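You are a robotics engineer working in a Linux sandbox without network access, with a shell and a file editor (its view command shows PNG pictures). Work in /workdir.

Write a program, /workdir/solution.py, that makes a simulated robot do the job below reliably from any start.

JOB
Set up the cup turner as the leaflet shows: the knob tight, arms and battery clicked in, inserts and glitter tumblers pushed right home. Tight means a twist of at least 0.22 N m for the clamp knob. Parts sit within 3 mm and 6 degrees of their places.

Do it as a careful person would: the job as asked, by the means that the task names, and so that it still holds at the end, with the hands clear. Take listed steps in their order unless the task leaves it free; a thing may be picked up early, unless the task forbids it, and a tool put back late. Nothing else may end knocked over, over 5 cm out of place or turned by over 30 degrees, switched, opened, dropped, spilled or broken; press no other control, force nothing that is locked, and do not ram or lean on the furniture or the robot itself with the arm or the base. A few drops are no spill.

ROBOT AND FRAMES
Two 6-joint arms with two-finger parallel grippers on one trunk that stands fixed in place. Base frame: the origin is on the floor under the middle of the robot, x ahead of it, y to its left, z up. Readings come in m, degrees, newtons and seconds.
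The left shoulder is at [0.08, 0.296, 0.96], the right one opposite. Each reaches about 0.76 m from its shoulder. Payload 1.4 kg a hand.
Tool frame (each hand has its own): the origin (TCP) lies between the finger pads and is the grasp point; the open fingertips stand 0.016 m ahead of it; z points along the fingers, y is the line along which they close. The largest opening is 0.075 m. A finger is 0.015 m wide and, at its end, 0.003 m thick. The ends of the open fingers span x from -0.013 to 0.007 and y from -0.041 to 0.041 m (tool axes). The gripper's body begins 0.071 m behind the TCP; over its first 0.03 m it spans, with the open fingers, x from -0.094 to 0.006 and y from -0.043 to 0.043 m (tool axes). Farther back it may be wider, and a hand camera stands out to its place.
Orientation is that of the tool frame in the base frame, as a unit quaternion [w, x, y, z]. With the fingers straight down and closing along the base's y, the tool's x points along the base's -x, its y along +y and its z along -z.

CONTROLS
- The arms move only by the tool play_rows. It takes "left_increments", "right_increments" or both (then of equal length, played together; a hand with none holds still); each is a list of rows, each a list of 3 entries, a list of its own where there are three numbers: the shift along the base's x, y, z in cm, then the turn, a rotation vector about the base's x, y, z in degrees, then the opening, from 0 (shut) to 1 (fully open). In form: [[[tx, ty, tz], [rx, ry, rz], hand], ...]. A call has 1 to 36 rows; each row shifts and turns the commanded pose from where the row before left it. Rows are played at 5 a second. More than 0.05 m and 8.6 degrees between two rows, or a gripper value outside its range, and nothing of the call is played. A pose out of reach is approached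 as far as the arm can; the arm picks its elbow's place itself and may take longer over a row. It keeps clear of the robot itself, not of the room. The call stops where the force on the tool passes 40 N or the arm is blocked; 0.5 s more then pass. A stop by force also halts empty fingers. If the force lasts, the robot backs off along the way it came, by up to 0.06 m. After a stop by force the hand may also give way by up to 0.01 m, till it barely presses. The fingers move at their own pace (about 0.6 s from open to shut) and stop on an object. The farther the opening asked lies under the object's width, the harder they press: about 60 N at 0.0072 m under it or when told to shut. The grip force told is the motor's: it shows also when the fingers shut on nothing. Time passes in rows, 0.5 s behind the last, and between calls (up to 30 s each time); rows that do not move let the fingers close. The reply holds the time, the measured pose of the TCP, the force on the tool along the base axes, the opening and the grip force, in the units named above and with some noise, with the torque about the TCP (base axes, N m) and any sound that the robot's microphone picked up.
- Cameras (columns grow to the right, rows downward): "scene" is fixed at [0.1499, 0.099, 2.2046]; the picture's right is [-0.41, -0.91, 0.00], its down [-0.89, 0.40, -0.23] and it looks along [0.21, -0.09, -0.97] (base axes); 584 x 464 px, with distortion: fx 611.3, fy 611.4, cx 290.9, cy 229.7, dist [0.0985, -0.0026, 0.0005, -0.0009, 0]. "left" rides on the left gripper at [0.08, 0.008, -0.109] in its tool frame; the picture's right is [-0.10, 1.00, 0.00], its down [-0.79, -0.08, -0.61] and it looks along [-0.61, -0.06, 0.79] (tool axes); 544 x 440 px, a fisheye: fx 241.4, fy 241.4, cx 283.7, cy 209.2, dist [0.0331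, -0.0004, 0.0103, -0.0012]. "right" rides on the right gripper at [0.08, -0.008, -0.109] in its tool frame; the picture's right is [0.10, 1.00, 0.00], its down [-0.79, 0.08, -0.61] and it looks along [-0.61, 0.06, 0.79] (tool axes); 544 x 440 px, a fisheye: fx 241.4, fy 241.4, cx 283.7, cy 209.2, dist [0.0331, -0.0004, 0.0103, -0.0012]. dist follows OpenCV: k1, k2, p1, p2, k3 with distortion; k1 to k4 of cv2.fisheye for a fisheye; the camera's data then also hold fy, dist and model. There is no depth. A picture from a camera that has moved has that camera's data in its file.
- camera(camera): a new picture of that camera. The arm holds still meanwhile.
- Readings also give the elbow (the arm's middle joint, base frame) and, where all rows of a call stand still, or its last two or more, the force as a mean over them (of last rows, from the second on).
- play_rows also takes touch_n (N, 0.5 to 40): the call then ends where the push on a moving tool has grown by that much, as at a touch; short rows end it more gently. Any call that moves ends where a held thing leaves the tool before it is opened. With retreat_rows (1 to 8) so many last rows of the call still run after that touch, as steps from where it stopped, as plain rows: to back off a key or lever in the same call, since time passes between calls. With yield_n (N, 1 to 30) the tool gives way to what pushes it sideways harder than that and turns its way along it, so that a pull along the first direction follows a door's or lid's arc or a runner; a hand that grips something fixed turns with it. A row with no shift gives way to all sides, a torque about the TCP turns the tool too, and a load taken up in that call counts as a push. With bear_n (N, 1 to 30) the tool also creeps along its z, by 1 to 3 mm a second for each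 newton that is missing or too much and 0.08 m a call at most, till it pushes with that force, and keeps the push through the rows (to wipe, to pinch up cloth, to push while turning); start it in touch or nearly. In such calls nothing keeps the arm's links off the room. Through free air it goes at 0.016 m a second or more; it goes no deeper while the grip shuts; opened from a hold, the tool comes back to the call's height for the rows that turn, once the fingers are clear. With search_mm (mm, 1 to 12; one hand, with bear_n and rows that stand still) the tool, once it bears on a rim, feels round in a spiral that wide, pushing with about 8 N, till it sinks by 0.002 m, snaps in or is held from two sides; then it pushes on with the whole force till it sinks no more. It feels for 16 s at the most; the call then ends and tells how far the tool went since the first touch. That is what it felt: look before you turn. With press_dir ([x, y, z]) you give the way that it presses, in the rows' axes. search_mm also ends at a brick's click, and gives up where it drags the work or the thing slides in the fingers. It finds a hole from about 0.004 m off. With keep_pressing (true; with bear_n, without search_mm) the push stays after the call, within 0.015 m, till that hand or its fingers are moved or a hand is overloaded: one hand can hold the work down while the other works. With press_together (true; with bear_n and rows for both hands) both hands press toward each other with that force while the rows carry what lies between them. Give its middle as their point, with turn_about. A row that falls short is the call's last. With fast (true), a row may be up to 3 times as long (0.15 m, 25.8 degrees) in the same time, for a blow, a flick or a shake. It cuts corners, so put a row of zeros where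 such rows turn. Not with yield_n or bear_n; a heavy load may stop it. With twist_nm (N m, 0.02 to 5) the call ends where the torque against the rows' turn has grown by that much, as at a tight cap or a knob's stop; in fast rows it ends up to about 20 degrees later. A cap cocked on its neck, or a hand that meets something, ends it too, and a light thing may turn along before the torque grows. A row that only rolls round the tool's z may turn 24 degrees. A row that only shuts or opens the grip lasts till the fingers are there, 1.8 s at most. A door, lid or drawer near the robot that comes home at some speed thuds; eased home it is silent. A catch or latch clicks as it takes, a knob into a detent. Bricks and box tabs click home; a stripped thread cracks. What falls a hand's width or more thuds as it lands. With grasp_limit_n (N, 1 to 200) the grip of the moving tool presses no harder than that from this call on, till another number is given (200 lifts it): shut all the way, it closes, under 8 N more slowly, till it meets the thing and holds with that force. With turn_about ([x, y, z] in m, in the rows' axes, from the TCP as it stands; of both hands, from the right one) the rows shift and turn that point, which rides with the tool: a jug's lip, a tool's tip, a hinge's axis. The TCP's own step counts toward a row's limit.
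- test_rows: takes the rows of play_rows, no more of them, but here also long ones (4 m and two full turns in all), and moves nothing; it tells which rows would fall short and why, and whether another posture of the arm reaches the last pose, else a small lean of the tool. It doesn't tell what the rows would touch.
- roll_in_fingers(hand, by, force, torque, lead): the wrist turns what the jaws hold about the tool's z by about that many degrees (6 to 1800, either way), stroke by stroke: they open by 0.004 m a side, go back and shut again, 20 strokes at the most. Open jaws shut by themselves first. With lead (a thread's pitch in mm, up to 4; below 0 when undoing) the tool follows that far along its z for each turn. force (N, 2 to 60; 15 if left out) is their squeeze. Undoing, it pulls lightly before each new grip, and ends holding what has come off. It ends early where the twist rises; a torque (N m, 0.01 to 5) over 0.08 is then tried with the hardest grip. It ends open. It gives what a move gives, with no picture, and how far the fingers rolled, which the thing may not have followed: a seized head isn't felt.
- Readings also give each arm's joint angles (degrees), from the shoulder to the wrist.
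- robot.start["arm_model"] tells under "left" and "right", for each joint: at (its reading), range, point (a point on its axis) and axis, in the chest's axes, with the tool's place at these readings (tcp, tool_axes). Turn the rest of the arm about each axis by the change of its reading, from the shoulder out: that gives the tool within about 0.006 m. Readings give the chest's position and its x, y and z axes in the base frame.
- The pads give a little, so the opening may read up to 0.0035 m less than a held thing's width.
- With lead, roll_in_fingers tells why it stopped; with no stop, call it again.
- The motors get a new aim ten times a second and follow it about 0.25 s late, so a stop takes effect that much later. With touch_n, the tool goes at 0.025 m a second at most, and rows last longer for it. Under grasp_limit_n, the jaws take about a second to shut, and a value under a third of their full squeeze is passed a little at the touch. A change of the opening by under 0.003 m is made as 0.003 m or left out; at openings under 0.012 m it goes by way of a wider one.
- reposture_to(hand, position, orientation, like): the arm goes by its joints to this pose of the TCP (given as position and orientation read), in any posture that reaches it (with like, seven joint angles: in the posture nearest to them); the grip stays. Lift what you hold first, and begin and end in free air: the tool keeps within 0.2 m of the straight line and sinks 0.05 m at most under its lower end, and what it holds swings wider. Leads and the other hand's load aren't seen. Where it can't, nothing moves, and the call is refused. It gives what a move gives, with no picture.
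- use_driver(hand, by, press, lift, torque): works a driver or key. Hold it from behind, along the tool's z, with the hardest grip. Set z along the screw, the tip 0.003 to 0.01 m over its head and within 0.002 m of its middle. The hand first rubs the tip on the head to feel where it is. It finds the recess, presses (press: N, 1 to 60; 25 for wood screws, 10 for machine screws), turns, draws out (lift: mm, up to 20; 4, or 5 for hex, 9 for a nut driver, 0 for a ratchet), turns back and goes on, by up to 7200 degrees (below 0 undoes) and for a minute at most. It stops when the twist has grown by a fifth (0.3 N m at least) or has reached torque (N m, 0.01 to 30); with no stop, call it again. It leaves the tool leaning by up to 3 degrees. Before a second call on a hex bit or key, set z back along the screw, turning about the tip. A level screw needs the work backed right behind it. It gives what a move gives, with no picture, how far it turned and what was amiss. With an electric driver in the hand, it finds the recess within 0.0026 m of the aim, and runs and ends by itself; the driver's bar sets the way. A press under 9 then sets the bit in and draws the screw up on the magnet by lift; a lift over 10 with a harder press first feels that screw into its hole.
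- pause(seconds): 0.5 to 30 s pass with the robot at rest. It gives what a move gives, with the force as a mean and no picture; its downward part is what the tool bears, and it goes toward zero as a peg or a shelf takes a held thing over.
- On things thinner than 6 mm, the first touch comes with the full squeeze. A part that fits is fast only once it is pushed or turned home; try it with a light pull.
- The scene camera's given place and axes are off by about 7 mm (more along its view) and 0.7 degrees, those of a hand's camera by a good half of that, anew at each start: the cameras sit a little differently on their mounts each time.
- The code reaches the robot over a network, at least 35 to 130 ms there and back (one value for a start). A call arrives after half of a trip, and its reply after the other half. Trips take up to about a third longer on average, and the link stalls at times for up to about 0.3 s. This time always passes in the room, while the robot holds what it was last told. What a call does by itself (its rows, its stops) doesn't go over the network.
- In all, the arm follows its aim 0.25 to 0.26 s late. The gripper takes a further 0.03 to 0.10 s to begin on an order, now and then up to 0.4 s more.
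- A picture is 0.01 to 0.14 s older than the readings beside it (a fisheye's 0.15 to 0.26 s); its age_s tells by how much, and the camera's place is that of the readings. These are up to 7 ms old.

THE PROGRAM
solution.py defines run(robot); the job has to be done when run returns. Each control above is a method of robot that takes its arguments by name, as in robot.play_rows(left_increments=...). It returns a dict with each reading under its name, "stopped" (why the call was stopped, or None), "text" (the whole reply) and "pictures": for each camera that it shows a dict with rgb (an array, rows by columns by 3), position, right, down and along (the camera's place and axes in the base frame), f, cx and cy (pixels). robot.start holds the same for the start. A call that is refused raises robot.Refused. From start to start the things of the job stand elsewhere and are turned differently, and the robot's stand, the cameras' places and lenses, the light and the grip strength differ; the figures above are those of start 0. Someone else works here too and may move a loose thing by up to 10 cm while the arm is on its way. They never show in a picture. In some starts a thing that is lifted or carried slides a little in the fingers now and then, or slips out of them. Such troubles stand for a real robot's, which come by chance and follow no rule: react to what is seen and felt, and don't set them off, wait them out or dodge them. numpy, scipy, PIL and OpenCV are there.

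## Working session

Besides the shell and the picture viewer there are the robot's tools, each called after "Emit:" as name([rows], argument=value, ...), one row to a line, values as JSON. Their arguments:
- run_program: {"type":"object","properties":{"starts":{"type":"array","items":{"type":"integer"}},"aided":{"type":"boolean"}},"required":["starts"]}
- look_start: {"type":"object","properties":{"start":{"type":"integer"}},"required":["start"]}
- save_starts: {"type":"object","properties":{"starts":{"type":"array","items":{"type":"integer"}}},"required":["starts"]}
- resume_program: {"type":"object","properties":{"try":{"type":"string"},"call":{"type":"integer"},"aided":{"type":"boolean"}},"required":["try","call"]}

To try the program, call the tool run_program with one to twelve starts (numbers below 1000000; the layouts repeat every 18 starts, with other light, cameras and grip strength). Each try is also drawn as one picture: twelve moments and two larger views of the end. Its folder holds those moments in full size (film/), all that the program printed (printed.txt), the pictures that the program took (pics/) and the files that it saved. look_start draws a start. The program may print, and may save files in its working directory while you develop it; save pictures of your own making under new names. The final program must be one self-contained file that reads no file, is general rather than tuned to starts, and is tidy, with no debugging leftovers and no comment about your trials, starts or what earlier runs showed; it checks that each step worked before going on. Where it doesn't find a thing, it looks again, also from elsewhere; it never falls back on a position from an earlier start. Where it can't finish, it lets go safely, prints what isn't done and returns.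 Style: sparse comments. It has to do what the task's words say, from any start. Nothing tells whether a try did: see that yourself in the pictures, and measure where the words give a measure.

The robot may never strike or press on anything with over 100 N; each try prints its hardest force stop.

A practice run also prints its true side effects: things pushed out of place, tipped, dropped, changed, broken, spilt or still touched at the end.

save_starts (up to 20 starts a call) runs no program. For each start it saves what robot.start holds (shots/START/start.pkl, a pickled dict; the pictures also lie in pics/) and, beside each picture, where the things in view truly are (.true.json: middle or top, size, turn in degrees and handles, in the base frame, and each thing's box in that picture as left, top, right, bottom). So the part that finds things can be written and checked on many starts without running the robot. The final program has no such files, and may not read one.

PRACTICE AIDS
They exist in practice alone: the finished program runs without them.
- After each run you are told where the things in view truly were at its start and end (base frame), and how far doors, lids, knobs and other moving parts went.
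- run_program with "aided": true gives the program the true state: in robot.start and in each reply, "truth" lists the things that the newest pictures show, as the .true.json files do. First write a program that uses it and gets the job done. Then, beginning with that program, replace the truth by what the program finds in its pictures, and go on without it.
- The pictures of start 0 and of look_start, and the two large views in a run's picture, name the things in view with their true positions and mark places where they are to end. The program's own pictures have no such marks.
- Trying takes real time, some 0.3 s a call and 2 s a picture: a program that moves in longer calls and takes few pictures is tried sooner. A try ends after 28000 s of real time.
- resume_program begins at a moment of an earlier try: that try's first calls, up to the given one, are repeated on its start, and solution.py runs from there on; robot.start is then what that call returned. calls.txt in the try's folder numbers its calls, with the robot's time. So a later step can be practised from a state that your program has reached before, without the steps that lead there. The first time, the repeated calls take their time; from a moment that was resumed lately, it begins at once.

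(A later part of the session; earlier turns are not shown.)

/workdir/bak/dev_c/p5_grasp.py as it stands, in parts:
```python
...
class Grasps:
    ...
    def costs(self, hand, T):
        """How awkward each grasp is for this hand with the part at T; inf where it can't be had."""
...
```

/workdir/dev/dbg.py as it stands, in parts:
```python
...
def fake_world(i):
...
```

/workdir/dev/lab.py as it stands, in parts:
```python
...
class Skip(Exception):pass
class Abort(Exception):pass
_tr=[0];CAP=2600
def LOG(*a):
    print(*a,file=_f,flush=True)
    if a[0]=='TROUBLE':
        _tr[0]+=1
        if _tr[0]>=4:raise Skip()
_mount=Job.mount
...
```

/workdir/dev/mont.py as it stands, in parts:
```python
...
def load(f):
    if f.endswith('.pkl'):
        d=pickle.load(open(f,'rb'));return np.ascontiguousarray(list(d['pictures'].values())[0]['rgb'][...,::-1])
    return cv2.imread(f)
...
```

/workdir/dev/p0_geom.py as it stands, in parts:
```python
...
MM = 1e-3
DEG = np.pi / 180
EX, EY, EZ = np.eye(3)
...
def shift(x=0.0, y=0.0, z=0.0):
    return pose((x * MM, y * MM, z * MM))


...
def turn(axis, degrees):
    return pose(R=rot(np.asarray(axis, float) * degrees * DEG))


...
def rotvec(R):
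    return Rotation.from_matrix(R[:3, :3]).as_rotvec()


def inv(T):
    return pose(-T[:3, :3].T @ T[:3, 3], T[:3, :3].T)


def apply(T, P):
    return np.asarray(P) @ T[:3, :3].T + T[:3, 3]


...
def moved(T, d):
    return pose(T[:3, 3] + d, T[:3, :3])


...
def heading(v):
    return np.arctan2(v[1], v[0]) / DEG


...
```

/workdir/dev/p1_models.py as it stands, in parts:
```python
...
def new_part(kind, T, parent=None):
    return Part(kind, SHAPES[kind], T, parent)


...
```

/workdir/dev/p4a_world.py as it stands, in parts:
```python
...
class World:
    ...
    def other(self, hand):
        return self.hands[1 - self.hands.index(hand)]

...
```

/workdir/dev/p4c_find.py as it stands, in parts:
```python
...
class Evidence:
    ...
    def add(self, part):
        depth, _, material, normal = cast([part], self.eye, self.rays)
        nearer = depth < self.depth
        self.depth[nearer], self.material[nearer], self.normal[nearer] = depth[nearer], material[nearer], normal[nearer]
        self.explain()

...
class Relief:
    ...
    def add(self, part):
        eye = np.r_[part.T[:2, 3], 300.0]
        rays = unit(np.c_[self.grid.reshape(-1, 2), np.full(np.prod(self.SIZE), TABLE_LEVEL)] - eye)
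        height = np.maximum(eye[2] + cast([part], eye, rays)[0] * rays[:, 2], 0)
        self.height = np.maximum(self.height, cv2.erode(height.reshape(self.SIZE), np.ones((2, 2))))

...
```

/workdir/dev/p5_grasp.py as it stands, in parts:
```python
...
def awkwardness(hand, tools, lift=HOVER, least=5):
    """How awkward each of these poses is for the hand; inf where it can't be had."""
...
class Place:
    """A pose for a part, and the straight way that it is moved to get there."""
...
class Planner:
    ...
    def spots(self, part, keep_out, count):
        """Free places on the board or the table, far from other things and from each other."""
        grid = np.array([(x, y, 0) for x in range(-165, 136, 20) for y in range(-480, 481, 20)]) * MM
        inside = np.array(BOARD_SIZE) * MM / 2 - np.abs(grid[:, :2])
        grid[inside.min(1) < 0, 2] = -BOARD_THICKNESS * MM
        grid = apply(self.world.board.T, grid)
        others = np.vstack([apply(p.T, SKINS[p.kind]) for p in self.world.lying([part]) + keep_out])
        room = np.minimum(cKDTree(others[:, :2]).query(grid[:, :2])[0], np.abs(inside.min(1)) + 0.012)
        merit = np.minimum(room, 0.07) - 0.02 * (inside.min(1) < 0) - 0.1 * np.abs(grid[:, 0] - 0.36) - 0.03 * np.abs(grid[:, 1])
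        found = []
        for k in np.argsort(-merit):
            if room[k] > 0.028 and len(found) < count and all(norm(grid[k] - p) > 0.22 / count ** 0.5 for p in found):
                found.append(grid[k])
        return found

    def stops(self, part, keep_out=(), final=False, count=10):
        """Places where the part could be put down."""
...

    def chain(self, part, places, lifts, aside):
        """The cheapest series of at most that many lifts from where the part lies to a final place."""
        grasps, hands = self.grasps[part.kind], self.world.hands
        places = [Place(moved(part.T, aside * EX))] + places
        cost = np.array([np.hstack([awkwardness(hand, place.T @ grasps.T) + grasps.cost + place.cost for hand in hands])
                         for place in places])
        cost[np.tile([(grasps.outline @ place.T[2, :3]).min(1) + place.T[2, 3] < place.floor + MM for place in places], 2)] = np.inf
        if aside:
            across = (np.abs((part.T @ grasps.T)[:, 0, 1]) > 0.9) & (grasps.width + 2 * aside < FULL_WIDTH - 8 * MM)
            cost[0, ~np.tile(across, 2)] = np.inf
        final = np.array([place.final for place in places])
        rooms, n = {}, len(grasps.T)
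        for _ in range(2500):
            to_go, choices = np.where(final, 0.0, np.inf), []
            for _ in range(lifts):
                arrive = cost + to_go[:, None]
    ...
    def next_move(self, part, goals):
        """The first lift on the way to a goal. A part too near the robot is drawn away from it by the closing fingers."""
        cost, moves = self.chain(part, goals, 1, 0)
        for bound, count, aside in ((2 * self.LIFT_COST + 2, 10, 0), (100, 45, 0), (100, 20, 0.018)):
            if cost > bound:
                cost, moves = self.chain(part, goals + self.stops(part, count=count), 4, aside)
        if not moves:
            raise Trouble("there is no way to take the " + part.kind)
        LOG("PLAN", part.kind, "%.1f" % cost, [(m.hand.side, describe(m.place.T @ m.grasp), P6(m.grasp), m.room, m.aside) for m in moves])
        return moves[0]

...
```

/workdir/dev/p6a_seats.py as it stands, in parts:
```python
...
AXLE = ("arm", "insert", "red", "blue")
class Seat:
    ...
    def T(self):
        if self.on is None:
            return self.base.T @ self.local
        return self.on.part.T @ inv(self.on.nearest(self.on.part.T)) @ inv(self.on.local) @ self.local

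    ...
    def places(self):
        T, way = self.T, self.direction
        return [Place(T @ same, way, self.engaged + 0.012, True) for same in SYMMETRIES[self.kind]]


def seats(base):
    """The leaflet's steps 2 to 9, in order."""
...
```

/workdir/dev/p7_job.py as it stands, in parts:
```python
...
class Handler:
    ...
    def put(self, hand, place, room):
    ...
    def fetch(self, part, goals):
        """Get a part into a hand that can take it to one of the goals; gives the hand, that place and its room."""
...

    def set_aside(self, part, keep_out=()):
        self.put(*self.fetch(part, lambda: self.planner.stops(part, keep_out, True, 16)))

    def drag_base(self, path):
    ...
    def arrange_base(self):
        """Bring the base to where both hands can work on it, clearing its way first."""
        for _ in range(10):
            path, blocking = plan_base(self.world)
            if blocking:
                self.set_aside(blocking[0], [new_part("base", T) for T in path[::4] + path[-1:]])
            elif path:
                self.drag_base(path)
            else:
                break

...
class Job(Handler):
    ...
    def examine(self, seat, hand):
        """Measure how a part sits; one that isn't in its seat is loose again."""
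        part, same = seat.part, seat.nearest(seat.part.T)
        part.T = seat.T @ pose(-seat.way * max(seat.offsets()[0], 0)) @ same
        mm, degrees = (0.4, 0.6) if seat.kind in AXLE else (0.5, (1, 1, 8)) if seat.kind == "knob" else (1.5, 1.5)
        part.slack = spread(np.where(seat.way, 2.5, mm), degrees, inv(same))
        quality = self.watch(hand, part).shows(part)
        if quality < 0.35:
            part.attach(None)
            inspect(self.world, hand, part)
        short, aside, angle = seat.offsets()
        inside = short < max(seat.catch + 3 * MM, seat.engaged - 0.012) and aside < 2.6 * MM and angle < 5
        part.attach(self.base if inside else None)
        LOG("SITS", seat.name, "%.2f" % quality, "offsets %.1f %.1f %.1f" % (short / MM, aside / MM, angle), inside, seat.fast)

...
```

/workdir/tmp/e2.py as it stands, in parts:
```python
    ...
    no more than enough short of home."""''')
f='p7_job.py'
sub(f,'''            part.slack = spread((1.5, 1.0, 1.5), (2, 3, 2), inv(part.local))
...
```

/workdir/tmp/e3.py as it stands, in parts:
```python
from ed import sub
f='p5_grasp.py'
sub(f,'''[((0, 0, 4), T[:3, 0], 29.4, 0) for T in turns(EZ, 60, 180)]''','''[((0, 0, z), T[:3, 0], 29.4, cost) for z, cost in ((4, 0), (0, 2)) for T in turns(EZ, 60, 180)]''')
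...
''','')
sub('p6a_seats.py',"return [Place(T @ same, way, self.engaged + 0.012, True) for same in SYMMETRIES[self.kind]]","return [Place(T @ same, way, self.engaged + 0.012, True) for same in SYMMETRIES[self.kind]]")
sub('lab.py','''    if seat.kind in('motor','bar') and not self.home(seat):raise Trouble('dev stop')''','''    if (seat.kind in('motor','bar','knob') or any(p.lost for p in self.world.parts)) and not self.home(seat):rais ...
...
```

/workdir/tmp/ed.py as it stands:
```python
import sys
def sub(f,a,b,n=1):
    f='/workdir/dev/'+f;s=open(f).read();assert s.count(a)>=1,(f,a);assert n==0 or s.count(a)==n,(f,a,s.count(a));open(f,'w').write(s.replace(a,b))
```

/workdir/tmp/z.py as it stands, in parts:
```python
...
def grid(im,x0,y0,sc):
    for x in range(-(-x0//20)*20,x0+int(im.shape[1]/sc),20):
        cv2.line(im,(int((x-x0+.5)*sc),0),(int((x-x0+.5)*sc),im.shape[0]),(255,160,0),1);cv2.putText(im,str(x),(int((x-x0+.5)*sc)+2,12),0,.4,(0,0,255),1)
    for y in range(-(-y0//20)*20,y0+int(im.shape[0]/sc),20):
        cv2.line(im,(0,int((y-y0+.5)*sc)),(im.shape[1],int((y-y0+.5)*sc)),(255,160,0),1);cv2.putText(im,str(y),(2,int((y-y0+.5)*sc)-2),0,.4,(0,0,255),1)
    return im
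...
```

```bash
cd /workdir && python3 dev/show.py 32_216 38 72 1 | cut -c1-200; python3 dev/show.py 32_216 213 235 1 | cut -c1-200; cat tmp/dry.py; python3 dev/show.py 32_224 113 160 0 | grep -E "PLAN|PUT|GRIP|LINED"
```

```text
38 GRIP bar 27.4 of 27.4 [-0.1 -2.0 -0.0|0.3 -0.1 -0.1]
 look #40 right q0.65 corr [0.3 -0.7 0.2|0.1 0.1 -0.0]
 held q0.36 moved [0.2 0.3 -0.3|0.5 -0.2 -0.3] true(base) [-177.1 29.2 52. ] err [-0.2 -0.6 -2.3] t1
40 PUT bar [-65.0 -360.0 5.0|-0.0 -0.0 -91.5] t9/y0
 look #43 right q0.58 corr [0.1 -2.0 -0.5|0.0 0.2 0.1]
 held q0.54 moved [0.1 0.0 0.3|-0.5 0.0 0.2] err [ 9.1 -2.3 -0.6] y-179.0 t3
 look #51 right q0.64 corr [0.3 0.8 0.3|0.0 0.1 -0.1]
 sought bar q0.81 moved [-0.2 -1.1 -0.4|0.0 -0.1 0.5] err [ 8.5 -1.7 -0.4] y-179.0 t0
 relocate bar 1 stayed 1.73 found 1.64 [0.0 -0.2 0.4|-0.1 0.0 0.0]
51 DRAG left t30/y1 13 [-80.0 -10.0 0.0|0.1 -0.1 0.0]
 look #56 left q0.70 corr [-0.0 0.2 0.5|-0.1 0.1 0.1]
 sought base q0.72 moved [1.1 0.8 -0.1|0.0 0.1 -0.4] err [ 9.7 -1.9 0.8] y-88.0 t0
 relocate base 1 stayed 1.41 found 1.59 [0.4 -0.0 -0.7|-0.0 -0.3 0.0]
 look #60 left q0.68 corr [0.5 0.0 0.3|-0.1 0.0 0.0]
 sought base q0.69 moved [-0.0 -0.1 0.1|-0.0 0.0 0.0] err [ 9.8 -1.7 0.3] y-88.0 t0
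64 GRIP base 13.9 of 14.0 [-0.5 -0.1 0.5|0.3 0.1 -0.1]
 look #71 left q0.67 corr [0.0 1.5 0.1|-0.2 0.1 -0.1]
 sought base q0.72 moved [-0.4 4.2 -0.3|0.0 0.1 1.0] err [ 9. -1.4 0.7] y-87.0 t0
 relocate base 1 stayed 1.43 found 1.71 [0.4 -0.1 -0.7|-0.0 -0.3 0.0]
71 DRAGGED [-80.1 -5.8 -0.9|0.1 -0.2 1.0]
71 PLAN motor 5.6 [('left', 't30/y2', '[-5.0 0.0 20.7|0.0 150.0 0.0]', (0.008), 0)]
 look #213 right q0.60 corr [0.4 0.5 -0.1|-0.0 0.1 -0.1]
 sought base q0.59 moved [0.5 -0.1 -0.1|0.0 0.0 0.0] err [ 9.2 -1.1 0.5] y-87.0 t0
 held q0.61 moved [-0.5 -0.0 -0.2|-0.1 0.5 0.1] true(base) [ 53.6 -28.8 63. ] err [-0.4 0.9 0.8] t90
213 SLID right motor travel 6.1 offsets 0.7 0.2 0.8
 look #216 right q0.62 corr [0.3 0.3 -0.1|-0.0 0.0 -0.1]
 sought base q0.63 moved [-0.1 -0.2 0.0|-0.0 0.0 -0.0] err [ 9.2 -1.3 0.5] y-87.0 t0
 sought motor q0.56 moved [0.1 -0.1 -0.4|-0.3 -1.3 0.1] true(base) [ 53.6 -28.8 63. ] err [-0.1 1. 1. ] t90
216 SITS right motor 0.56 offsets 1.2 0.2 1.3 True False
216 HOME right motor
216 TIME right motor 326.9
216 TROUBLE clamp bar there is no way to take the bar
 look #221 right q0.60 corr [-0.8 0.1 -0.3|-0.1 0.0 -0.2]
 sought base q0.61 moved [0.7 -0.3 0.0|-0.0 -0.1 -0.0] err [ 9.8 -1.6 0.5] y-87.0 t0
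 relocate base 1 stayed 1.31 found 1.39 [0.3 0.5 -0.5|0.1 -0.2 -0.1]
221 TROUBLE clamp bar there is no way to take the bar
 look #225 right q0.66 corr [-0.1 -0.1 0.0|0.0 -0.0 0.0]
 sought base q0.67 moved [-0.0 -0.0 0.0|-0.0 -0.0 -0.0] err [ 9.8 -1.6 0.6] y-87.0 t0
 relocate base 1 stayed 1.33 found 1.38 [0.2 0.4 -0.5|0.1 -0.1 -0.0]
225 TROUBLE clamp bar there is no way to take the bar
 look #229 right q0.64 corr [-0.1 -0.1 -0.0|0.0 0.0 0.0]
 sought base q0.65 moved [0.0 0.2 -0.0|-0.0 -0.0 -0.0] err [ 9.8 -1.4 0.5] y-87.0 t0
 relocate base 1 stayed 1.30 found 1.42 [0.2 0.4 -0.5|0.1 -0.0 -0.0]
229 TROUBLE clamp bar there is no way to take the bar
229 SKIP clamp bar
 look #233 right q0.64 corr [-0.0 -0.1 0.0|0.0 -0.0 0.0]
 sought base q0.66 moved [-0.1 0.1 0.0|-0.0 -0.0 0.0] err [ 9.7 -1.3 0.5] y-87.0 t0
 relocate base 1 stayed 1.34 found 1.34 [0.2 0.4 -0.5|0.1 -0.0 -0.0]
233 TIME clamp bar 387.6
235 TRUTH end [432.0 98.0 748.0|0.0 0.0 3.0] base [ 0. -0. 59.] y0 t0; motor [54. 67. 63.] y0 t90; pan [ 18. 384. 8.] y-20 t0; insert [ -0. 282. 30.] y-1 t90; tumbler [ 98. -275. 35.] y-1 t90; motor [
235 END cpu 170 calls 236
exec(open('/workdir/dev/load.py').read())
last=[]
def LOG(*a):last[:]=a
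def P6(T):return ''
pl=None
for i in list(map(int,sys.argv[1:])) or range(18):
    w=fake_world(i);t0=time.time();out=[]
    if pl is None:pl=Planner(w)
    pl.world=w
    for it in range(12):
        path,off=plan_base(w)
        if not path:break
        if off:
            ghosts=[new_part('base',T) for T in path[::4]+path[-1:]]
            try:m=pl.next_move(off[0],pl.stops(off[0],ghosts,True,16));off[0].T=m.place.T;out.append('clear %s %s %s'%(off[0].kind,last[2],(apply(inv(w.board.T),m.place.T[:3,3])*1e3).round()))
            except Trouble as e:out.append(str(e));break
        else:
            m,p=plan_drag(pl,path);w.base.T=p[-1];L=inv(w.board.T)@p[-1];out.append('drag %s %s %d/%d (%.0f,%.0f,%.0f)'%(m.hand.side[0],describe(p[-1]@m.grasp),len(p),len(path),L[0,3]*1e3,L[1,3]*1e3,heading(L[:3,0])))
    print(i,w.base.T[:2,3].round(2),'u%.1f'%unhandiness(w,w.base.T[None,:3,3])[0],'; '.join(out));out=[]
    for seat in seats(w.base):
        c=[p for p in w.parts if p.kind==seat.kind and p.parent is None]
        part=min(c,key=lambda p:-(inv(w.board.T)@p.T)[1,3]*np.sign(seat.local[1,3]))
        try:
            pl.next_move(part,seat.places());mv=last[3];cost=float(last[2])
            out.append('%s %s %s %.0f'%(seat.kind[:3],''.join(m[0][0] for m in mv),mv[-1][1].split('/')[0],cost-5*len(mv)))
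        except Trouble:out.append(seat.kind.upper()+' FAIL')
        part.parent=w.base;part.local=seat.local;seat.part=part
        try:
            if seat.kind=='knob':h,g,sp=plan_turning(w,seat.T@shift(z=7.5)@turn(EZ,i*7));out[-1]+=' T(%s %s %d)'%(h.side[0],describe(g),sp)
            if seat.kind in AXLE:
                t1=time.time();h,T,H=plan_press(w,seat,apply(part.T,(part.shape.corners[:,0].min(),0,0))+0.014*EZ*(seat.kind=='insert'),0.003);out[-1]+=' P(%s %s %s %d)'%(h.side[0],describe(T),describe(H),apply(inv(w.base.T)@H,(0,0,.016))[1]*1e3-seat.local[1,3]*1e3)
            if seat.kind=='battery':h,T=plan_top_press(w,part,apply(part.T,(0,0,.021)));out[-1]+=' P(%s %s)'%(h.side[0],describe(T))
        except Trouble as e:out[-1]+=' PFAIL'
    print('    ','|'.join(out),'%.0fs'%(time.time()-t0),flush=True)
113 PLAN bar 6.4 [('left', 't19/y89', '[0.0 -3.4 15.4|-116.4 -116.4 -20.5]', (0.008), 0)]
126 GRIP bar 27.3 of 27.4 [1.0 0.1 0.1|-0.0 0.1 0.2]
141 LINED clamp bar [-0.6 0.1 0.3|0.1 -0.1 -0.1] t20/y90
```

```bash
cd /workdir && cat dev/load.py dev/dbg.py | head -70; cat dev/p4a_world.py
```

```text
import os,glob
os.environ['OMP_NUM_THREADS']='1';os.environ['OPENBLAS_NUM_THREADS']='1'
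for _f in sorted(glob.glob("/workdir/dev/p[0-9]*.py"))+["/workdir/dev/truth.py","/workdir/dev/dbg.py"]:
    exec(compile(open(_f).read(),_f,'exec'))
import pickle,json,glob,os,sys,time
sys.path.insert(0,'/workdir/dev')
from mont import mont
def start_truth(i):
    th={}
    for c in ['scene','left','right']:
        for t in json.load(open(f'/workdir/shots/{i%18}/pics/000_{c}.true.json'))['things']:
            th.setdefault((t['name'],tuple(t['centre'])),t)
    return list(th.values())
def tool_pose(rep,h):
    q=rep[h+'_orientation'];return pose(rep[h+'_position'],Rotation.from_quat([q[1],q[2],q[3],q[0]]).as_matrix())
def draw(view,parts,scene,sc=3,crop=None,flip=True):
    im=cv2.resize((view.smooth[...,::-1]*255).astype(np.uint8),None,fx=sc,fy=sc,interpolation=cv2.INTER_CUBIC)
    e=Edges(view,parts,scene,4)
    if e.count:
        off,w=e.match(np.zeros(e.count),1.0)
        for (u,v),ww in zip(e.uv,w/e.weight):
            cv2.circle(im,(int(((u+.5)*sc-.5)*8),int(((v+.5)*sc-.5)*8)),9 if sc>=3 else 6,(0,255,0) if ww>0.25 else (0,0,255),-1,cv2.LINE_AA,3)
    if crop:im=im[int(crop[1]*sc):int(crop[3]*sc),int(crop[0]*sc):int(crop[2]*sc)]
    return np.ascontiguousarray(im[::-1,::-1]) if flip else im
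def mount_of(i,h):
    s=pickle.load(open(f'/workdir/shots/{i}/start.pkl','rb'))
    return inv(tool_pose(s,h))@camera_pose(s['pictures'][h])
class FakeRobot:
    def __init__(s,i): s.start=pickle.load(open(f'/workdir/shots/{i}/start.pkl','rb'))
def fake_world(i):
    w=World(FakeRobot(i));tl=truth_list(start_truth(i));B=[T for k,T in tl if k=='board']
    if B:B=B[0]
    else:
        a=[T for k,T in tl if k=='arm'];B=pose(np.mean([T[:3,3] for T in a],0)*(1,1,0)+(0,0,.748),a[0][:3,:3])@shift(73)
    w.set_board(B)
    w.parts=[new_part(k,T) for k,T in tl if k not in('board','rest')]+[new_part('rest',B@shift(-18,y)) for y in(278,-278)]
    if os.path.exists(f'/workdir/tmp/found{i}.pkl') and i in(0,3,5,6,8):
        Bf,ps=pickle.load(open(f'/workdir/tmp/found{i}.pkl','rb'))
        for p in w.parts:
            if p.kind in('knob','bar'):p.T=B@inv(Bf)@[T for k,T in ps if k==p.kind][0]
            if p.kind=='knob':p.T=p.T@turn(EZ,heading(p.T[2,:2]))
    w.base=[p for p in w.parts if p.kind=='base'][0]
    for h in w.hands:
        sign=np.sign(h.linkage.points[0][1]);y=np.clip(B[1,3]+sign*0.46,-0.42,0.48);h.T=pose((0.26,y,1.0))@turn(EY,-10)@DOWN
    return w
def describe(T):
    z=T[:3,2];return 't%d/y%d'%(np.degrees(np.arccos(-z[2])),heading(-T[:3,0]))
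Hand.may=lambda s,p:True
SURV=[108,111,113,114,115,116,117,118,119,121,122,125]
class Rec:
    def __init__(s,k):s.D,s.start=pickle.load(open(f'/workdir/runs/027_start{k}/D.pkl','rb'))
    def camera(s,camera):return {'pictures':{camera:s.cur}}
def recorded(k):
    r=Rec(k);w=World(r);views=[];th={}
    for side,rd,pic,tr in r.D:
        h=w.hands[side=='right'];w.link.last=rd;h.update();r.cur=pic;views.append(h.picture())
        for t in tr:th.setdefault((t['name'],tuple(np.round(t['centre'],2))),t)
    for h,sg in zip(w.hands,(1,-1)):
        w.link.last=r.D[0 if sg>0 else 5][1];h.update();h.update=lambda:None
    return w,views,list(th.values())

# ---------------------------------------------------------------- the work place

ASIDES = [np.zeros(3)] + [apply(turn(EZ, a), (far, 0, 0.01)) for far in (0.02, 0.05) for a in (180, 135, 225, 90, 270, 45, 315, 0)]


def clearance(points, parts, most=0.03):
    """The least distance from the parts of each set of points (n, m, 3), up to most."""
    least = np.full(len(points), most)
    flat = points.reshape(-1, 3)
    low, high = flat.min(0) - most, flat.max(0) + most
    for part in parts:
        T = part.T
        corners = apply(T, part.shape.corners)
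        a, b = corners.min(0), corners.max(0)
        if (a < high).all() and (b > low).all():
            near = np.nonzero(((flat > a - most) & (flat < b + most)).all(1))[0]
            if len(near):
                np.minimum.at(least, near // points.shape[1], part.shape.distance(apply(inv(T), flat[near])))
    return least


def swept(poses, points):
    poses = np.asarray(poses)
    return points @ np.swapaxes(poses[:, :3, :3], 1, 2) + poses[:, None, :3, 3]


def line(A, B, step=0.015):
    distance, angle = gap(A, B)
    n = int(max(distance / step, angle / 6)) + 1
    return [blend(A, B, (k + 1) / n) for k in range(n)]


def resting(T, mm, degrees, tilt=0.15):
    """The spread of a thing that lies on something."""
    return spread((mm, mm, 0.15 + 0.6 * tilt), (tilt, tilt, degrees), level(T))


class World:
    """What the program believes about the table, kept up to date by the hands' pictures."""

    def __init__(self, robot):
        self.link = Link(robot)
        self.hands = [Hand(self.link, side) for side in ("left", "right")]
        self.board, self.base = None, None
        self.fixtures, self.parts = [], []

    def set_board(self, T):
        self.board = new_part("board", T)
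        self.fixtures = [self.board] + [new_part(kind, np.eye(4), self.board) for kind in ("table", "leaflet", "wall")]

    def other(self, hand):
        return self.hands[1 - self.hands.index(hand)]

    def lying(self, but=()):
        return [part for part in self.parts if not isinstance(part.parent, Hand) and part not in but]

    def known(self, but=()):
        return [part for part in self.lying(but) if not (part.lost or part.parent and part.parent.lost)]

    def obstacles(self, hand, but=()):
        return self.fixtures + self.lying(but) + self.other(hand).bulk()

    def group(self, part):
        return [part] + [child for child in self.parts if child.parent is part and not child.lost]

    def look(self, hand, *sought):
        view = self.register(hand.picture(), *sought)
        return view if view.quality > 0.33 else self.register(hand.picture(), *sought)

    def register(self, view, *sought):
        """Fit the hand, the parts and what it holds to a picture; sought parts may be further off."""
        hand = view.hand
        hand.place(view)
        if hand.held:
            view.own.append(new_part(hand.held.kind, inv(hand.mount) @ hand.held.local, view))
        scene = self.scenery(hand)
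        doubt = adjoint(inv(hand.mount)) @ hand.calibration.doubt(view.read)
        free = {view: (view.local, doubt), **{part: (part.local, part.slack) for part in self.known()}}
        unsure = [member for part in sought if norm(part.slack[:3]) > 4 * MM for member in self.group(part)]
        for scale in (1, 2.5):
            view.local = free[view][0]
            if locate(view, view, [self.board] + self.known(unsure), scene, doubt * scale) > 0.4:
                free[view] = free[view][0], doubt * scale
                break
        for part in sought:
            locate(view, part, self.group(part), scene, part.slack)
        edges = Edges(view, [self.board] + self.known(), scene, 4)
        counts = dict(zip(edges.parts, np.bincount(edges.who, minlength=len(edges.parts))))
        free = {thing: prior for thing, prior in free.items()
                if thing is view or thing in sought or sum(counts.get(p, 0) for p in self.group(thing)) >= 10}
        cover = adjust([edges], free, (2.0, 1.4, 1.0, 1.0))
        view.quality = edges.quality()
        view.seen = {part: (counts[part], edges.quality(np.array([p in self.group(part) for p in edges.parts])[edges.who]))
                     for part in edges.parts}
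        for thing, (prior, _) in free.items():
            if view.quality < 0.28 or thing is not view and view.shows(thing) < 0.25:
                thing.local = prior
            elif thing is view:
                carry = adjoint(hand.mount)
                hand.calibration.learn(view.read, view.T @ inv(hand.mount), carry @ cover[view] @ carry.T)
            else:
                floor = resting(thing.T, 0.4, 0.3, 0.03) if thing.parent is None else spread(0.15, 0.2)
                thing.slack = np.linalg.cholesky(cover[thing] + floor @ floor.T)
        hand.update()
        if hand.held:
            self.refit_held(hand, view, scene)
        return view

    def refit_held(self, hand, view, scene):
        """Measure how the held part lies in the fingers, and whether it has slid."""
        rider = view.own[-1]

        def fit(mm, degrees):
            rider.local = inv(hand.mount) @ hand.held_at
            sigma = spread((mm, 0.8, mm), (1.5, degrees, 1.5), inv(hand.held_at))
            return locate(view, rider, [rider], scene, sigma, give=0.4), rider.local

        steady = fit(1.3, 2)
        slid = fit(6, 9) if steady[0] < 0.55 else steady
        if slid[0] > max(steady[0] + 0.09, 0.4):
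            hand.held_at = hand.mount @ slid[1]
            steady = fit(1.3, 2)
        view.held_quality, rider.local = steady
        hand.held.local = hand.mount @ rider.local

    def scenery(self, hand):
        return self.fixtures[:2] + self.known() + self.other(hand).bulk()

    def raised(self, hand, T, height):
        """T brought up to that height, and drawn towards the shoulder if need be."""
        T = moved(T, max(0, height - T[2, 3]) * EZ)
        inward = unit((hand.linkage.points[0] - T[:3, 3]) * (1, 1, 0))
        options = np.array([moved(T, inward * 0.015 * k) for k in range(12)])
        return options[np.argmax(hand.reaches(options) > 2)]

    def route(self, hand, goal, margin=0.02):
        """A free way to the goal: up, across, down."""
        start, points, obstacles = hand.T, hand.skin(), self.obstacles(hand)
        ends = clearance(swept([start, goal], points), obstacles) - 1.5 * MM
        least = min(0, *hand.reaches(np.array([start, goal]))) - 3

        def free(path):
            path = np.array(path)
            away = [norm(path[:, :3, 3] - T[:3, 3], axis=1) for T in (start, goal)]
            needed = np.minimum(margin, np.minimum(ends[0] + 0.08 * away[0], ends[1] + 0.08 * away[1]))
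            q = hand.linkage.inverse(path)
            if hand.reaches(path).min() < least or np.abs(np.diff(q, axis=0, prepend=q[:1])).max() > 20 * DEG:
                return False
            return (clearance(swept(path, points), obstacles) > needed).all()

        def way_up(T, height):
            if T[2, 3] >= height:
                return [T]
            for aside in ASIDES:
                bend = moved(T, aside)
                path = [T] + line(T, bend)[:len(aside.nonzero()[0]) * 9] + line(bend, self.raised(hand, bend, height))
                if free(path):
                    return path
            return None

        def swing(qa, qb):
            n = int(np.abs(qb - qa).max() / (3 * DEG)) + 2
            return list(hand.linkage.forward(qa + np.outer(np.arange(1, n + 1) / n, qb - qa))[0])

        def candidates():
            pairs, rng = [], np.random.default_rng(0)
            near = norm((goal - start)[:2, 3]) < 0.06
            for height in np.r_[[0, 0.82] * int(near), np.arange(0.85, 1.07, 0.03)]:
                up = way_up(start, height)
                down = up and way_up(goal, height)
                if down:
                    pairs.append((up, down, hand.linkage.inverse(np.array([up[-1], down[-1]]))))
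                    yield up, swing(*pairs[-1][2]), down
                    yield up, line(up[-1], down[-1]), down
            for k in range(60 * bool(pairs)):
                up, down, (qa, qb) = pairs[rng.integers(len(pairs))]
                via = qa + rng.uniform(size=6) * (qb - qa) + rng.normal(size=6) * (5 + k / 3) * DEG
                yield up, swing(qa, via) + swing(via, qb), down

        paths = (up[1:] + across[:-1] + down[::-1] for up, across, down in candidates() if free(across))
        return next(filter(hand.may, itertools.islice(paths, 15)), None) if hand.reaches(goal) > -8 else None

    def travel(self, hand, goal, speed=0.04):
        path = self.route(hand, goal)
        if path is None:
            raise Trouble("no free way for the %s hand" % hand.side)
        hand.go(*path, speed=speed)
        if gap(hand.T, goal)[0] > 0.025:
            raise Trouble("the %s hand was held up on its way" % hand.side)

    def park(self, hand):
        y = np.clip(self.board.T[1, 3] + hand.sign * 0.46, -0.42, 0.48)
        goal = pose((0.26, y, 1.0)) @ turn(EY, -10) @ DOWN
        if gap(hand.T, goal)[0] > 0.03:
            self.travel(hand, goal)
```

```bash
cd /workdir && cat > tmp/c1.py <<'E'
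exec(open('/workdir/dev/load.py').read())
def LOG(*a):print(*a)
def P6(T): return '[%s|%s]'%(' '.join('%.1f'%v for v in T[:3,3]*1e3),' '.join('%.1f'%v for v in rotvec(T)/DEG))
w=fake_world(0);pl=Planner(w)
B=w.board.T
w.base.T=B@shift(-80,-6)
bar=[p for p in w.parts if p.kind=='bar'][0]
S=seats(w.base)
ms=[p for p in w.parts if p.kind=='motor']
for m,s in zip(ms,S):m.parent=w.base;m.local=s.local;s.part=m
for dz,tilt in ((0,0),(-0.6,0),(-1,0.5)):
    bar.T=B@shift(-65,-360,5+dz)@turn(EZ,-91.5)@turn(EX,tilt)
    print(bar.T[:3,3])
    g=pl.grasps['bar']
    for h in w.hands:
        print(h.side,np.isfinite(awkwardness(h,bar.T@g.T)).sum(),[np.isfinite(awkwardness(h,p.T@g.T)).sum() for p in S[2].places()])
    print(len(pl.stops(bar,count=10)),len(pl.stops(bar,count=45)))
    try:pl.next_move(bar,S[2].places())
    except Trouble as e:print(e)
E
python3 tmp/c1.py
```

```text
[ 0.45860342 -0.25704917  0.753     ]
left 0 [np.int64(119), np.int64(119)]
right 80 [np.int64(18), np.int64(18)]
70 294
PLAN bar 7.4 [('right', 't50/y92', '[0.0 -7.7 12.4|-97.5 97.5 45.5]', np.float64(0.008), 0)]
[ 0.45860342 -0.25704917  0.7524    ]
left 0 [np.int64(119), np.int64(119)]
right 80 [np.int64(18), np.int64(18)]
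70 294
PLAN bar 7.4 [('right', 't50/y92', '[0.0 -7.7 12.4|-97.5 97.5 45.5]', np.float64(0.008), 0)]
[ 0.45860342 -0.25704917  0.752     ]
left 0 [np.int64(119), np.int64(119)]
right 80 [np.int64(18), np.int64(18)]
70 294
PLAN bar 7.4 [('right', 't50/y92', '[0.0 -7.7 12.4|-97.5 97.5 45.5]', np.float64(0.008), 0)]
```

```bash
cd /workdir && cat >> tmp/c1.py <<'E'
print('----')
for dy in (10,20):
  w.base.T=B@shift(-80+dy,-6+dy)
  st=pl.stops(bar,count=45)
  L=w.hands[0];Rr=w.hands[1]
  both=[(p,np.isfinite(awkwardness(L,p.T@g.T)).sum(),np.isfinite(awkwardness(Rr,p.T@g.T)).sum()) for p in st]
  seen=set()
  for p,a,b in both:
    k=tuple((apply(inv(B),p.T[:3,3])[:2]*1e3).round())
    if a and b and k not in seen:seen.add(k);print(k,heading(p.T[:3,0]).round(),a,b)
  t0=time.time()
  try:pl.next_move(bar,S[2].places())
  except Trouble as e:print(e)
  print(time.time()-t0)
E
python3 tmp/c1.py | sed -n '/----/,$p'; cat dev/p6c_base.py
```

```text
----
(np.float64(95.0), np.float64(-140.0)) 105.0 14 33
(np.float64(95.0), np.float64(60.0)) 150.0 7 6
(np.float64(95.0), np.float64(100.0)) 150.0 80 2
(np.float64(-85.0), np.float64(-360.0)) 60.0 16 88
(np.float64(-45.0), np.float64(-360.0)) 75.0 4 76
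(np.float64(-125.0), np.float64(-480.0)) 45.0 2 92
(np.float64(95.0), np.float64(-180.0)) 90.0 16 36
(np.float64(55.0), np.float64(-140.0)) 0.0 28 58
PLAN bar 7.8 [('right', 't50/y92', '[0.0 -7.7 12.4|-97.5 97.5 45.5]', np.float64(0.008), 0)]
0.05479264259338379
(np.float64(95.0), np.float64(-140.0)) 90.0 20 30
(np.float64(-85.0), np.float64(-360.0)) 60.0 16 88
(np.float64(-45.0), np.float64(-360.0)) 75.0 4 76
(np.float64(115.0), np.float64(100.0)) 150.0 34 2
(np.float64(-125.0), np.float64(-480.0)) 45.0 2 92
(np.float64(95.0), np.float64(-180.0)) 90.0 16 36
(np.float64(75.0), np.float64(-100.0)) 0.0 27 24
(np.float64(75.0), np.float64(-60.0)) 0.0 36 10
(np.float64(75.0), np.float64(-20.0)) 0.0 48 4
PLAN bar 27.5 [('right', 't0/y44', '[0.0 -0.0 14.0|-127.3 127.3 0.0]', np.float64(0.008), 0), ('right', 't10/y-30', '[0.0 -1.7 13.8|-122.0 -122.0 -10.7]', np.float64(0.008), 0), ('left', 't40/y0', '[0.0 56.4 13.7|104.1 104.1 -37.9]', np.float64(0.008), 0), ('left', 't20/y-88', '[0.0 3.4 13.4|116.4 116.4 -20.5]', np.float64(0.008), 0)]
5.627472162246704


# ---------------------------------------------------------------- where to work on the base

def unhandiness(world, centres):
    """How hard the work would be with the base's middle at each of these points, square to the board."""
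    knob = centres + world.board.T[:3, :3] @ (BLOCK_X * MM, POST_Y * MM, 0)
    near, far = np.sort([norm((knob - hand.linkage.points[0])[:, :2], axis=1) for hand in world.hands], 0)
    overhang = -0.075 - apply(inv(world.board.T), centres)[:, 0]
    excess = np.array([(near - 0.48) / 0.02, (far - 0.58) / 0.04, (0.42 - centres[:, 0]) / 0.03, overhang / 0.025])
    return (np.maximum(excess, 0) ** 2).sum(0)


def plan_base(world):
    """A way (shift, then turn) to a handier place for the base, and the parts that lie in it; none if it stands well."""
    start, board = world.base.T, world.board.T
    yaw = wrap(heading(board[:3, 0]) - heading(start[:3, 0]))
    others = [part for part in world.lying(world.group(world.base))]
    outlines = [apply(part.T, SKINS[part.kind][::2]) for part in others]
    owner = np.repeat(np.arange(len(others)), [len(points) for points in outlines])
    outlines = np.vstack(outlines)[:, :2]
    fixed = np.array([part.kind in ("rest", "red", "blue", "insert") for part in others])

    def gaps(path):
        local = np.abs((outlines - path[:, None, :2, 3]) @ path[:, :2, :2])
        least = np.ones(len(others))
        np.minimum.at(least, owner, (local - (0.095, 0.118)).max(-1).min(0))
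        return least

    needed = np.minimum(gaps(start[None]) - 2 * MM, 9 * MM)
    centres = apply(board, np.array([(x, y, 0) for x in range(-110, 71, 10) for y in range(-80, 81, 10)]) * MM)
    costs = unhandiness(world, centres) + 5 * norm(centres - start[:3, 3], axis=1)
    best = (unhandiness(world, start[None, :3, 3])[0] - 2 + (yaw / 5) ** 2, [], [])
    for k in np.argsort(costs):
        for angle in [yaw] + [yaw - 360 * np.sign(yaw)] * int(abs(yaw) > 150):
            if costs[k] < best[0]:
                there = pose(centres[k], start[:3, :3])
                path = line(start, there, 0.008) + [there @ turn(EZ, a) for a in np.linspace(0, angle, int(abs(angle) / 4) + 2)[1:]]
                blocking = gaps(np.array(path)) < needed
                cost = costs[k] + 3 * blocking.sum() + 100 * (blocking & fixed).sum()
                if cost < best[0]:
                    best = cost, path, list(itertools.compress(others, blocking))
    return best[1:]


def plan_drag(planner, path):
    """The grasp on the post that takes the base furthest along the path, and that part of the path."""
    world, grasps = planner.world, planner.grasps["base"]
    path, options = np.array([world.base.T] + path), []
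    for hand in world.hands:
        for grasp in grasps.T[grasps.T[:, 2, 2] < -0.7]:
            costs = awkwardness(hand, path @ grasp, 0.03)
            jumps = np.abs(np.diff(hand.linkage.inverse(path @ grasp), axis=0, prepend=np.nan)).max(1) > 20 * DEG
            length = np.argmax(np.r_[(costs > 4) | jumps, True])
            if length > 1 and np.isfinite(awkwardness(hand, path[:1] @ grasp)[0]):
                options.append((costs[:length].max() + costs[0] - 0.5 * length, len(options), hand, grasp, length))
    for _, _, hand, grasp, length in sorted(options):
        if clearance(swept(path[:length] @ grasp, hand.skin()), world.fixtures + world.lying([world.base])).min() > 0.012:
            return Move(hand, grasp, 14 * MM, None, 8 * MM), list(path[1:length])
    raise Trouble("there is no way to move the base")
```

```bash
cd /workdir/runs && for d in 029_* 031_* 032_*; do echo $d $(stat -c %y $d/film.png | cut -c12-19) $(stat -c %y $d/log.txt | cut -c12-19) $(ls -tr $d/v*.jpg | head -1 | xargs stat -c %y | cut -c12-19) $(tail -1 $d/log.txt) $(tail -1 $d/calls.txt | cut -c1-60) $(ls $d/pics/*.png | wc -l); done; ls -la --time-style=full-iso /workdir/bak | cut -c30-
```

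```text
029_start199 00:00:00 17:55:44 17:11:49 END cpu 286 calls 968 968 1417.2 s camera 158
029_start200 00:00:00 17:14:23 17:11:39 END cpu 116 calls 103 103 183.2 s camera 28
029_start202 00:00:00 18:16:20 17:11:49 END cpu 801 calls 1763 1763 2467.7 s camera 393
029_start203 00:00:00 18:11:50 17:11:21 END cpu 602 calls 1384 1384 2024.5 s camera 292
029_start205 00:00:00 17:14:12 17:11:01 END cpu 101 calls 131 131 187.5 s camera 35
029_start207 00:00:00 18:13:00 17:11:56 END cpu 662 calls 1680 1680 2331.9 s camera 322
029_start210 00:00:00 17:15:28 17:11:12 END cpu 152 calls 128 128 227.3 s camera 34
029_start213 00:00:00 17:53:40 17:11:21 END cpu 363 calls 1027 1027 1352.1 s camera 206
031_start216 00:00:00 19:26:04 19:23:06 END cpu 92 calls 103 103 171.2 s play_rows 28
031_start219 00:00:00 19:26:17 19:23:35 END cpu 99 calls 101 101 168.8 s play_rows 28
031_start222 00:00:00 19:29:42 19:24:01 END cpu 140 calls 153 153 265.6 s play_rows 39
031_start224 00:00:00 19:24:55 19:23:51 END cpu 75 calls 59 59 110.3 s play_rows 20
031_start226 00:00:00 19:27:46 19:23:35 END cpu 123 calls 125 125 219.7 s play_rows 33
031_start227 00:00:00 19:27:19 19:24:10 END cpu 111 calls 104 104 181.8 s play_rows 28
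031_start229 00:00:00 19:27:20 19:23:50 END cpu 124 calls 106 106 193.1 s play_rows 29
031_start230 00:00:00 19:28:36 19:23:58 END cpu 122 calls 144 144 239.5 s play_rows 36
032_start216 00:00:00 19:45:07 19:35:25 END cpu 170 calls 236 236 395.3 s camera 53
032_start224 00:00:00 20:25:23 19:35:27 END cpu 348 calls 930 930 1446.2 s camera 174

6 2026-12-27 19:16:03.478201806 +0000 .
6 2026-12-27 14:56:52.058900203 +0000 ..
6 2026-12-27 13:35:18.834449379 +0000 dev_a
6 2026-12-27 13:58:52.027458217 +0000 dev_b
6 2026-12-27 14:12:55.865922603 +0000 dev_c
6 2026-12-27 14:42:32.600615898 +0000 dev_d
6 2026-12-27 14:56:51.796352201 +0000 dev_e
6 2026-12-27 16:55:53.304424903 +0000 dev_f
6 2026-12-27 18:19:09.460369119 +0000 dev_g
6 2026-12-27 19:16:03.484062185 +0000 dev_h
6 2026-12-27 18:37:59.424573517 +0000 dev_h0
```

```bash
cd /workdir/tmp && python3 - <<'E'
from ed import sub
sub('p7_job.py','''        inside = short < max(seat.catch + 3 * MM, seat.engaged - 0.012) and aside < 2.6 * MM and angle < 5
''','''        leeway = 3 if seat.fast or seat.kind in AXLE + ("knob",) else 1
        inside = short < max(3 * MM, seat.engaged - 3 * MM) and aside < leeway * 2.6 * MM and angle < leeway * 5
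''')
sub('p7_job.py','''    def set_aside(self, part, keep_out=()):
        self.put(*self.fetch(part, lambda: self.planner.stops(part, keep_out, True, 16)))
''','''    def set_aside(self, part, path):
        """Take a part off the base's path, to where it will be easy to mount from."""
        keep_out = [new_part("base", T) for T in path[::4] + path[-1:]]
        later = [place for seat in seats(keep_out[-1]) if seat.kind == part.kind for place in seat.places()]
        self.put(*self.fetch(part, lambda: self.planner.rated(part, self.planner.stops(part, keep_out, True, 24), later)))
''')
sub('p7_job.py','''self.set_aside(blocking[0], [new_part("base", T) for T in path[::4] + path[-1:]])''','''self.set_aside(blocking[0], path)''')
sub('p6a_seats.py','''        if self.on is None:
''','''        if self.on is None or self.on.part is None:
''')
sub('p5_grasp.py','''    def chain(self, part, places, lifts, aside):
        """The cheapest series of at most that many lifts from where the part lies to a final place."""
        grasps, hands = self.grasps[part.kind], self.world.hands
        places = [Place(moved(part.T, aside * EX))] + places
        cost = np.array([np.hstack([awkwardness(hand, place.T @ grasps.T) + grasps.cost + place.cost for hand in hands])
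                         for place in places])
        cost[np.tile([(grasps.outline @ place.T[2, :3]).min(1) + place.T[2, 3] < place.floor + MM for place in places], 2)] = np.inf
''','''    def costs(self, part, places):
        """For each place, the cost of each of the left hand's grasps and then of the right hand's."""
        grasps = self.grasps[part.kind]
        cost = np.array([np.hstack([awkwardness(hand, place.T @ grasps.T) + grasps.cost + place.cost for hand in self.world.hands])
                         for place in places])
        cost[np.tile([(grasps.outline @ place.T[2, :3]).min(1) + place.T[2, 3] < place.floor + MM for place in places], 2)] = np.inf
        return cost

    def rated(self, part, stops, goals):
        """The stops, each made dearer by the cost of a lift from there to a goal."""
        if stops:
            for stop, cost in zip(stops, self.costs(part, stops) + self.costs(part, goals).min(0)):
                stop.cost += min(np.sort(cost)[3], 2 * self.LIFT_COST)
        return stops

    def chain(self, part, places, lifts, aside):
        """The cheapest series of at most that many lifts from where the part lies to a final place."""
        grasps, hands = self.grasps[part.kind], self.world.hands
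        places = [Place(moved(part.T, aside * EX))] + places
        cost = self.costs(part, places)
''')
sub('p5_grasp.py','''- 0.03 * np.abs(grid[:, 1])
''','''- count / 400 * np.abs(grid[:, 1])
''')
sub('p5_grasp.py','''((2 * self.LIFT_COST + 2, 10, 0), (100, 45, 0), (100, 20, 0.018))''','''((2 * self.LIFT_COST + 2, 10, 0), (3 * self.LIFT_COST + 4, 45, 0), (100, 120, 0), (100, 20, 0.018))''')
sub('p5_grasp.py','''                cost, moves = self.chain(part, goals + self.stops(part, count=count), 4, aside)
''','''                other = self.chain(part, goals + self.stops(part, count=count), 4, aside)
                cost, moves = other if other[0] < cost else (cost, moves)
''')
sub('lab.py','''        if _tr[0]>=4:raise Skip()''','''        if 'base is nowhere' in str(a[2]):raise Abort()
        if _tr[0]>=4:raise Skip()''')
sub('lab.py','CAP=2600','CAP=2200')
E
cd /workdir && python3 tmp/c1.py | sed -n '/----/,$p' | grep -v "^(np"; sed -i 's/pl.stops(off\[0\],ghosts,True,16)/pl.rated(off[0],pl.stops(off[0],ghosts,True,24),[p for s in seats(ghosts[-1]) if s.kind==off[0].kind for p in s.places()])/' tmp/dry.py; (timeout 550 python3 tmp/dry.py 0 3 10 16 17 > tmp/d1.txt & timeout 550 python3 tmp/dry.py 6 9 11 13 14 > tmp/d2.txt; wait); cat tmp/d1.txt tmp/d2.txt | cut -c1-420
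```

```text
----
PLAN bar 7.8 [('right', 't50/y92', '[0.0 -7.7 12.4|-97.5 97.5 45.5]', np.float64(0.008), 0)]
0.04117178916931152
PLAN bar 29.1 [('right', 't0/y44', '[0.0 -0.0 14.0|-127.3 127.3 0.0]', np.float64(0.008), 0), ('right', 't10/y-30', '[0.0 -1.7 13.8|-122.0 -122.0 -10.7]', np.float64(0.008), 0), ('left', 't40/y-75', '[0.0 56.4 13.7|104.1 104.1 -37.9]', np.float64(0.008), 0), ('left', 't30/y92', '[0.0 30.0 14.7|110.4 -110.4 29.6]', np.float64(0.008), 0)]
3.8131165504455566
0 [0.43 0.09] u0.3 clear bar 7.7 [-65. 480.  -3.]; drag l t30/y2 13/13 (-80,-10,-0)
     mot l t30 1|mot rr t40 2|bar l t20 1|kno ll t50 6 T(l t10/y29 120)|pan l t19 0|pan r t30 0|arm l t30 0 P(r t52/y31 t0/y90 0)|arm r t30 0 P(r t52/y60 t14/y-90 -2)|ins l t19 0 P(r t52/y31 t0/y90 0)|ins r t19 0 P(r t52/y60 t14/y-75 -2)|red r t24 1 P(r t52/y75 t0/y90 0)|blu l t19 0 P(r t52/y75 t14/y-75 -2)|bat rr t50 3 P(l t19/y-29) 56s
3 [0.42 0.05] u0.5 clear bar 7.2 [ 35. 360.   5.]; drag l t40/y-1 15/15 (-90,30,-0)
     mot l t30 1|mot r t40 1|bar l t20 0|kno l t50 3 T(l t19/y29 120)|pan l t19 0|pan r t19 0|arm l t15 2 P(r t52/y72 t14/y-90 -2)|arm r t30 0 P(r t52/y72 t14/y-90 -2)|ins l t19 0 P(r t52/y72 t14/y-75 -2)|ins r t19 0 P(r t52/y72 t14/y-75 -2)|red r t24 0 P(r t52/y72 t14/y-75 -2)|blu l t19 0 P(r t52/y72 t14/y-75 -2)|bat rr t50 2 P(r t0/y-75) 41s
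10 [0.42 0.01] u2.1 clear bar 6.5 [ 15. 360.   5.]; clear knob 5.8 [-145. -140.   10.]; drag r t40/y0 16/16 (-100,30,0)
     mot l t30 1|mot r t40 1|bar l t20 1|kno l t30 0 T(r t29/y29 120)|pan l t19 0|pan rr t19 4|arm l t15 2 P(r t52/y73 t14/y-90 -2)|arm r t30 0 P(l t52/y-73 t14/y90 2)|ins l t19 0 P(r t52/y73 t14/y-75 -2)|ins r t19 0 P(l t52/y-73 t14/y75 2)|red r t19 0 P(r t52/y73 t14/y-75 -2)|blu l t19 0 P(l t52/y-73 t14/y75 2)|bat rr t50 2 P(r t0/y-75) 76s
16 [0.42 0.1 ] u0.2 clear bar 6.4 [ -5. 360.   5.]; drag l t30/y0 14/14 (-80,30,0)
     mot l t19 1|mot r t40 1|bar l t20 0|kno l t20 0 T(l t10/y-90 120)|pan l t19 0|pan r t19 0|arm l t15 2 P(r t52/y73 t0/y75 0)|arm r t30 0 P(r t52/y73 t14/y-90 -2)|ins l t19 0 P(r t52/y73 t0/y75 0)|ins r t19 0 P(r t52/y73 t14/y-75 -2)|red r t24 1 P(r t52/y73 t0/y75 0)|blu l t19 0 P(r t52/y73 t14/y-75 -2)|bat rr t50 3 P(r t0/y-75) 36s
17 [0.42 0.  ] u1.8 clear bar 7.1 [  55. -360.    5.]; clear knob 5.9 [-85. 340.  10.]; drag r t40/y1 15/15 (-90,30,0)
     mot l t30 1|mot r t40 1|bar r t20 2|kno l t19 0 T(l t19/y-90 120)|pan l t19 0|pan r t19 0|arm l t15 2 P(r t52/y74 t14/y-90 -2)|arm r t30 0 P(l t52/y-72 t14/y90 2)|ins l t19 0 P(r t52/y74 t14/y-75 -2)|ins r t19 0 P(l t52/y-72 t14/y75 2)|red r t19 0 P(r t52/y74 t14/y-75 -2)|blu l t19 0 P(l t52/y-72 t14/y75 2)|bat rr t49 3 P(r t0/y-75) 74s
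6 [0.43 0.07] u0.1 clear motor 6.6 [ -85. -360.   31.]; clear pan 6.1 [ 35. 360.   8.]; clear arm 6.9 [-25. 220.  12.]; drag l t30/y-2 39/39 (-30,-70,-0)
     mot l t19 0|mot r t30 1|bar l t19 1|kno rl t50 5 T(l t19/y-30 120)|pan l t19 0|pan l t19 0|arm l t19 2 P(r t52/y27 t0/y90 0)|arm l t30 0 P(r t52/y56 t14/y-90 -2)|ins l t19 0 P(r t52/y27 t0/y90 0)|ins r t19 0 P(l t52/y-32 t29/y59 3)|red r t24 0 P(r t52/y71 t14/y-75 -2)|blu l t19 0 P(r t52/y71 t14/y-75 -2)|bat rr t50 2 P(r t0/y-75) 107s
9 [0.42 0.04] u0.0 clear motor 6.4 [ 115. -200.   31.]; drag l t30/y-1 29/29 (50,-10,-0); drag l t30/y-1 5/5 (20,0,-0)
     mot l t19 0|mot r t30 1|bar l t20 1|kno l t20 1 T(l t19/y-30 120)|pan l t19 0|pan r t19 0|arm l t30 0 P(r t52/y72 t14/y-90 -2)|arm l t30 0 P(r t52/y72 t14/y-90 -2)|ins l t10 0 P(r t52/y72 t14/y-75 -2)|ins r t17 1 P(r t52/y72 t14/y-75 -2)|red r t24 0 P(r t52/y72 t14/y-75 -2)|blu l t19 0 P(r t52/y72 t14/y-75 -2)|bat rr t50 2 P(r t0/y-75) 61s
11 [0.43 0.09] u0.2 clear motor 6.2 [  35. -200.   31.]; drag l t10/y90 50/50 (20,0,0)
     mot l t19 0|mot l t30 1|bar l t19 1|kno l t30 0 T(l t10/y-30 120)|pan l t19 0|pan r t30 1|arm l t30 0 P(r t52/y30 t0/y89 0)|arm l t30 0 P(r t52/y58 t14/y-90 -2)|ins l t10 0 P(r t52/y30 t0/y90 0)|ins r t17 1 P(r t52/y73 t14/y-75 -2)|red r t24 0 P(r t52/y73 t0/y90 0)|blu l t19 0 P(r t52/y73 t14/y-75 -2)|bat rr t50 2 P(r t19/y29) 60s
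13 [0.41 0.02] u0.3 clear motor 6.2 [  35. -200.   31.]; drag r t30/y88 28/28 (40,0,-0)
     mot l t20 0|mot r t20 1|bar l t30 3|kno l t20 1 T(l t19/y-90 60)|pan l t20 0|pan r t20 0|arm l t30 1 P(r t52/y72 t14/y-90 -2)|arm r t30 1 P(l t52/y-74 t14/y90 2)|ins l t15 1 P(r t52/y72 t14/y-75 -2)|ins r t14 1 P(l t52/y-74 t14/y90 2)|red r t20 0 P(r t52/y72 t14/y-75 -2)|blu l t20 0 P(l t52/y-74 t14/y90 2)|bat rr t50 2 P(r t0/y-75) 76s
14 [0.42 0.08] u0.0 clear bar 6.4 [-45. 360.   5.]; clear arm 6.1 [-65. 200.  12.]; drag l t0/y-139 41/51 (-50,10,40); drag l t20/y-88 11/11 (-50,10,0)
     mot l t19 0|mot r t30 1|bar l t20 0|kno l t20 0 T(l t10/y-90 120)|pan l t19 0|pan r t40 3|arm l t30 0 P(r t52/y74 t0/y75 0)|arm r t30 0 P(r t52/y74 t14/y-90 -2)|ins l t19 0 P(r t52/y74 t0/y75 0)|ins r t19 0 P(r t52/y74 t14/y-75 -2)|red r t24 0 P(r t52/y74 t0/y75 0)|blu l t19 0 P(r t52/y74 t14/y-75 -2)|bat rr t50 2 P(r t0/y-75) 45s
```

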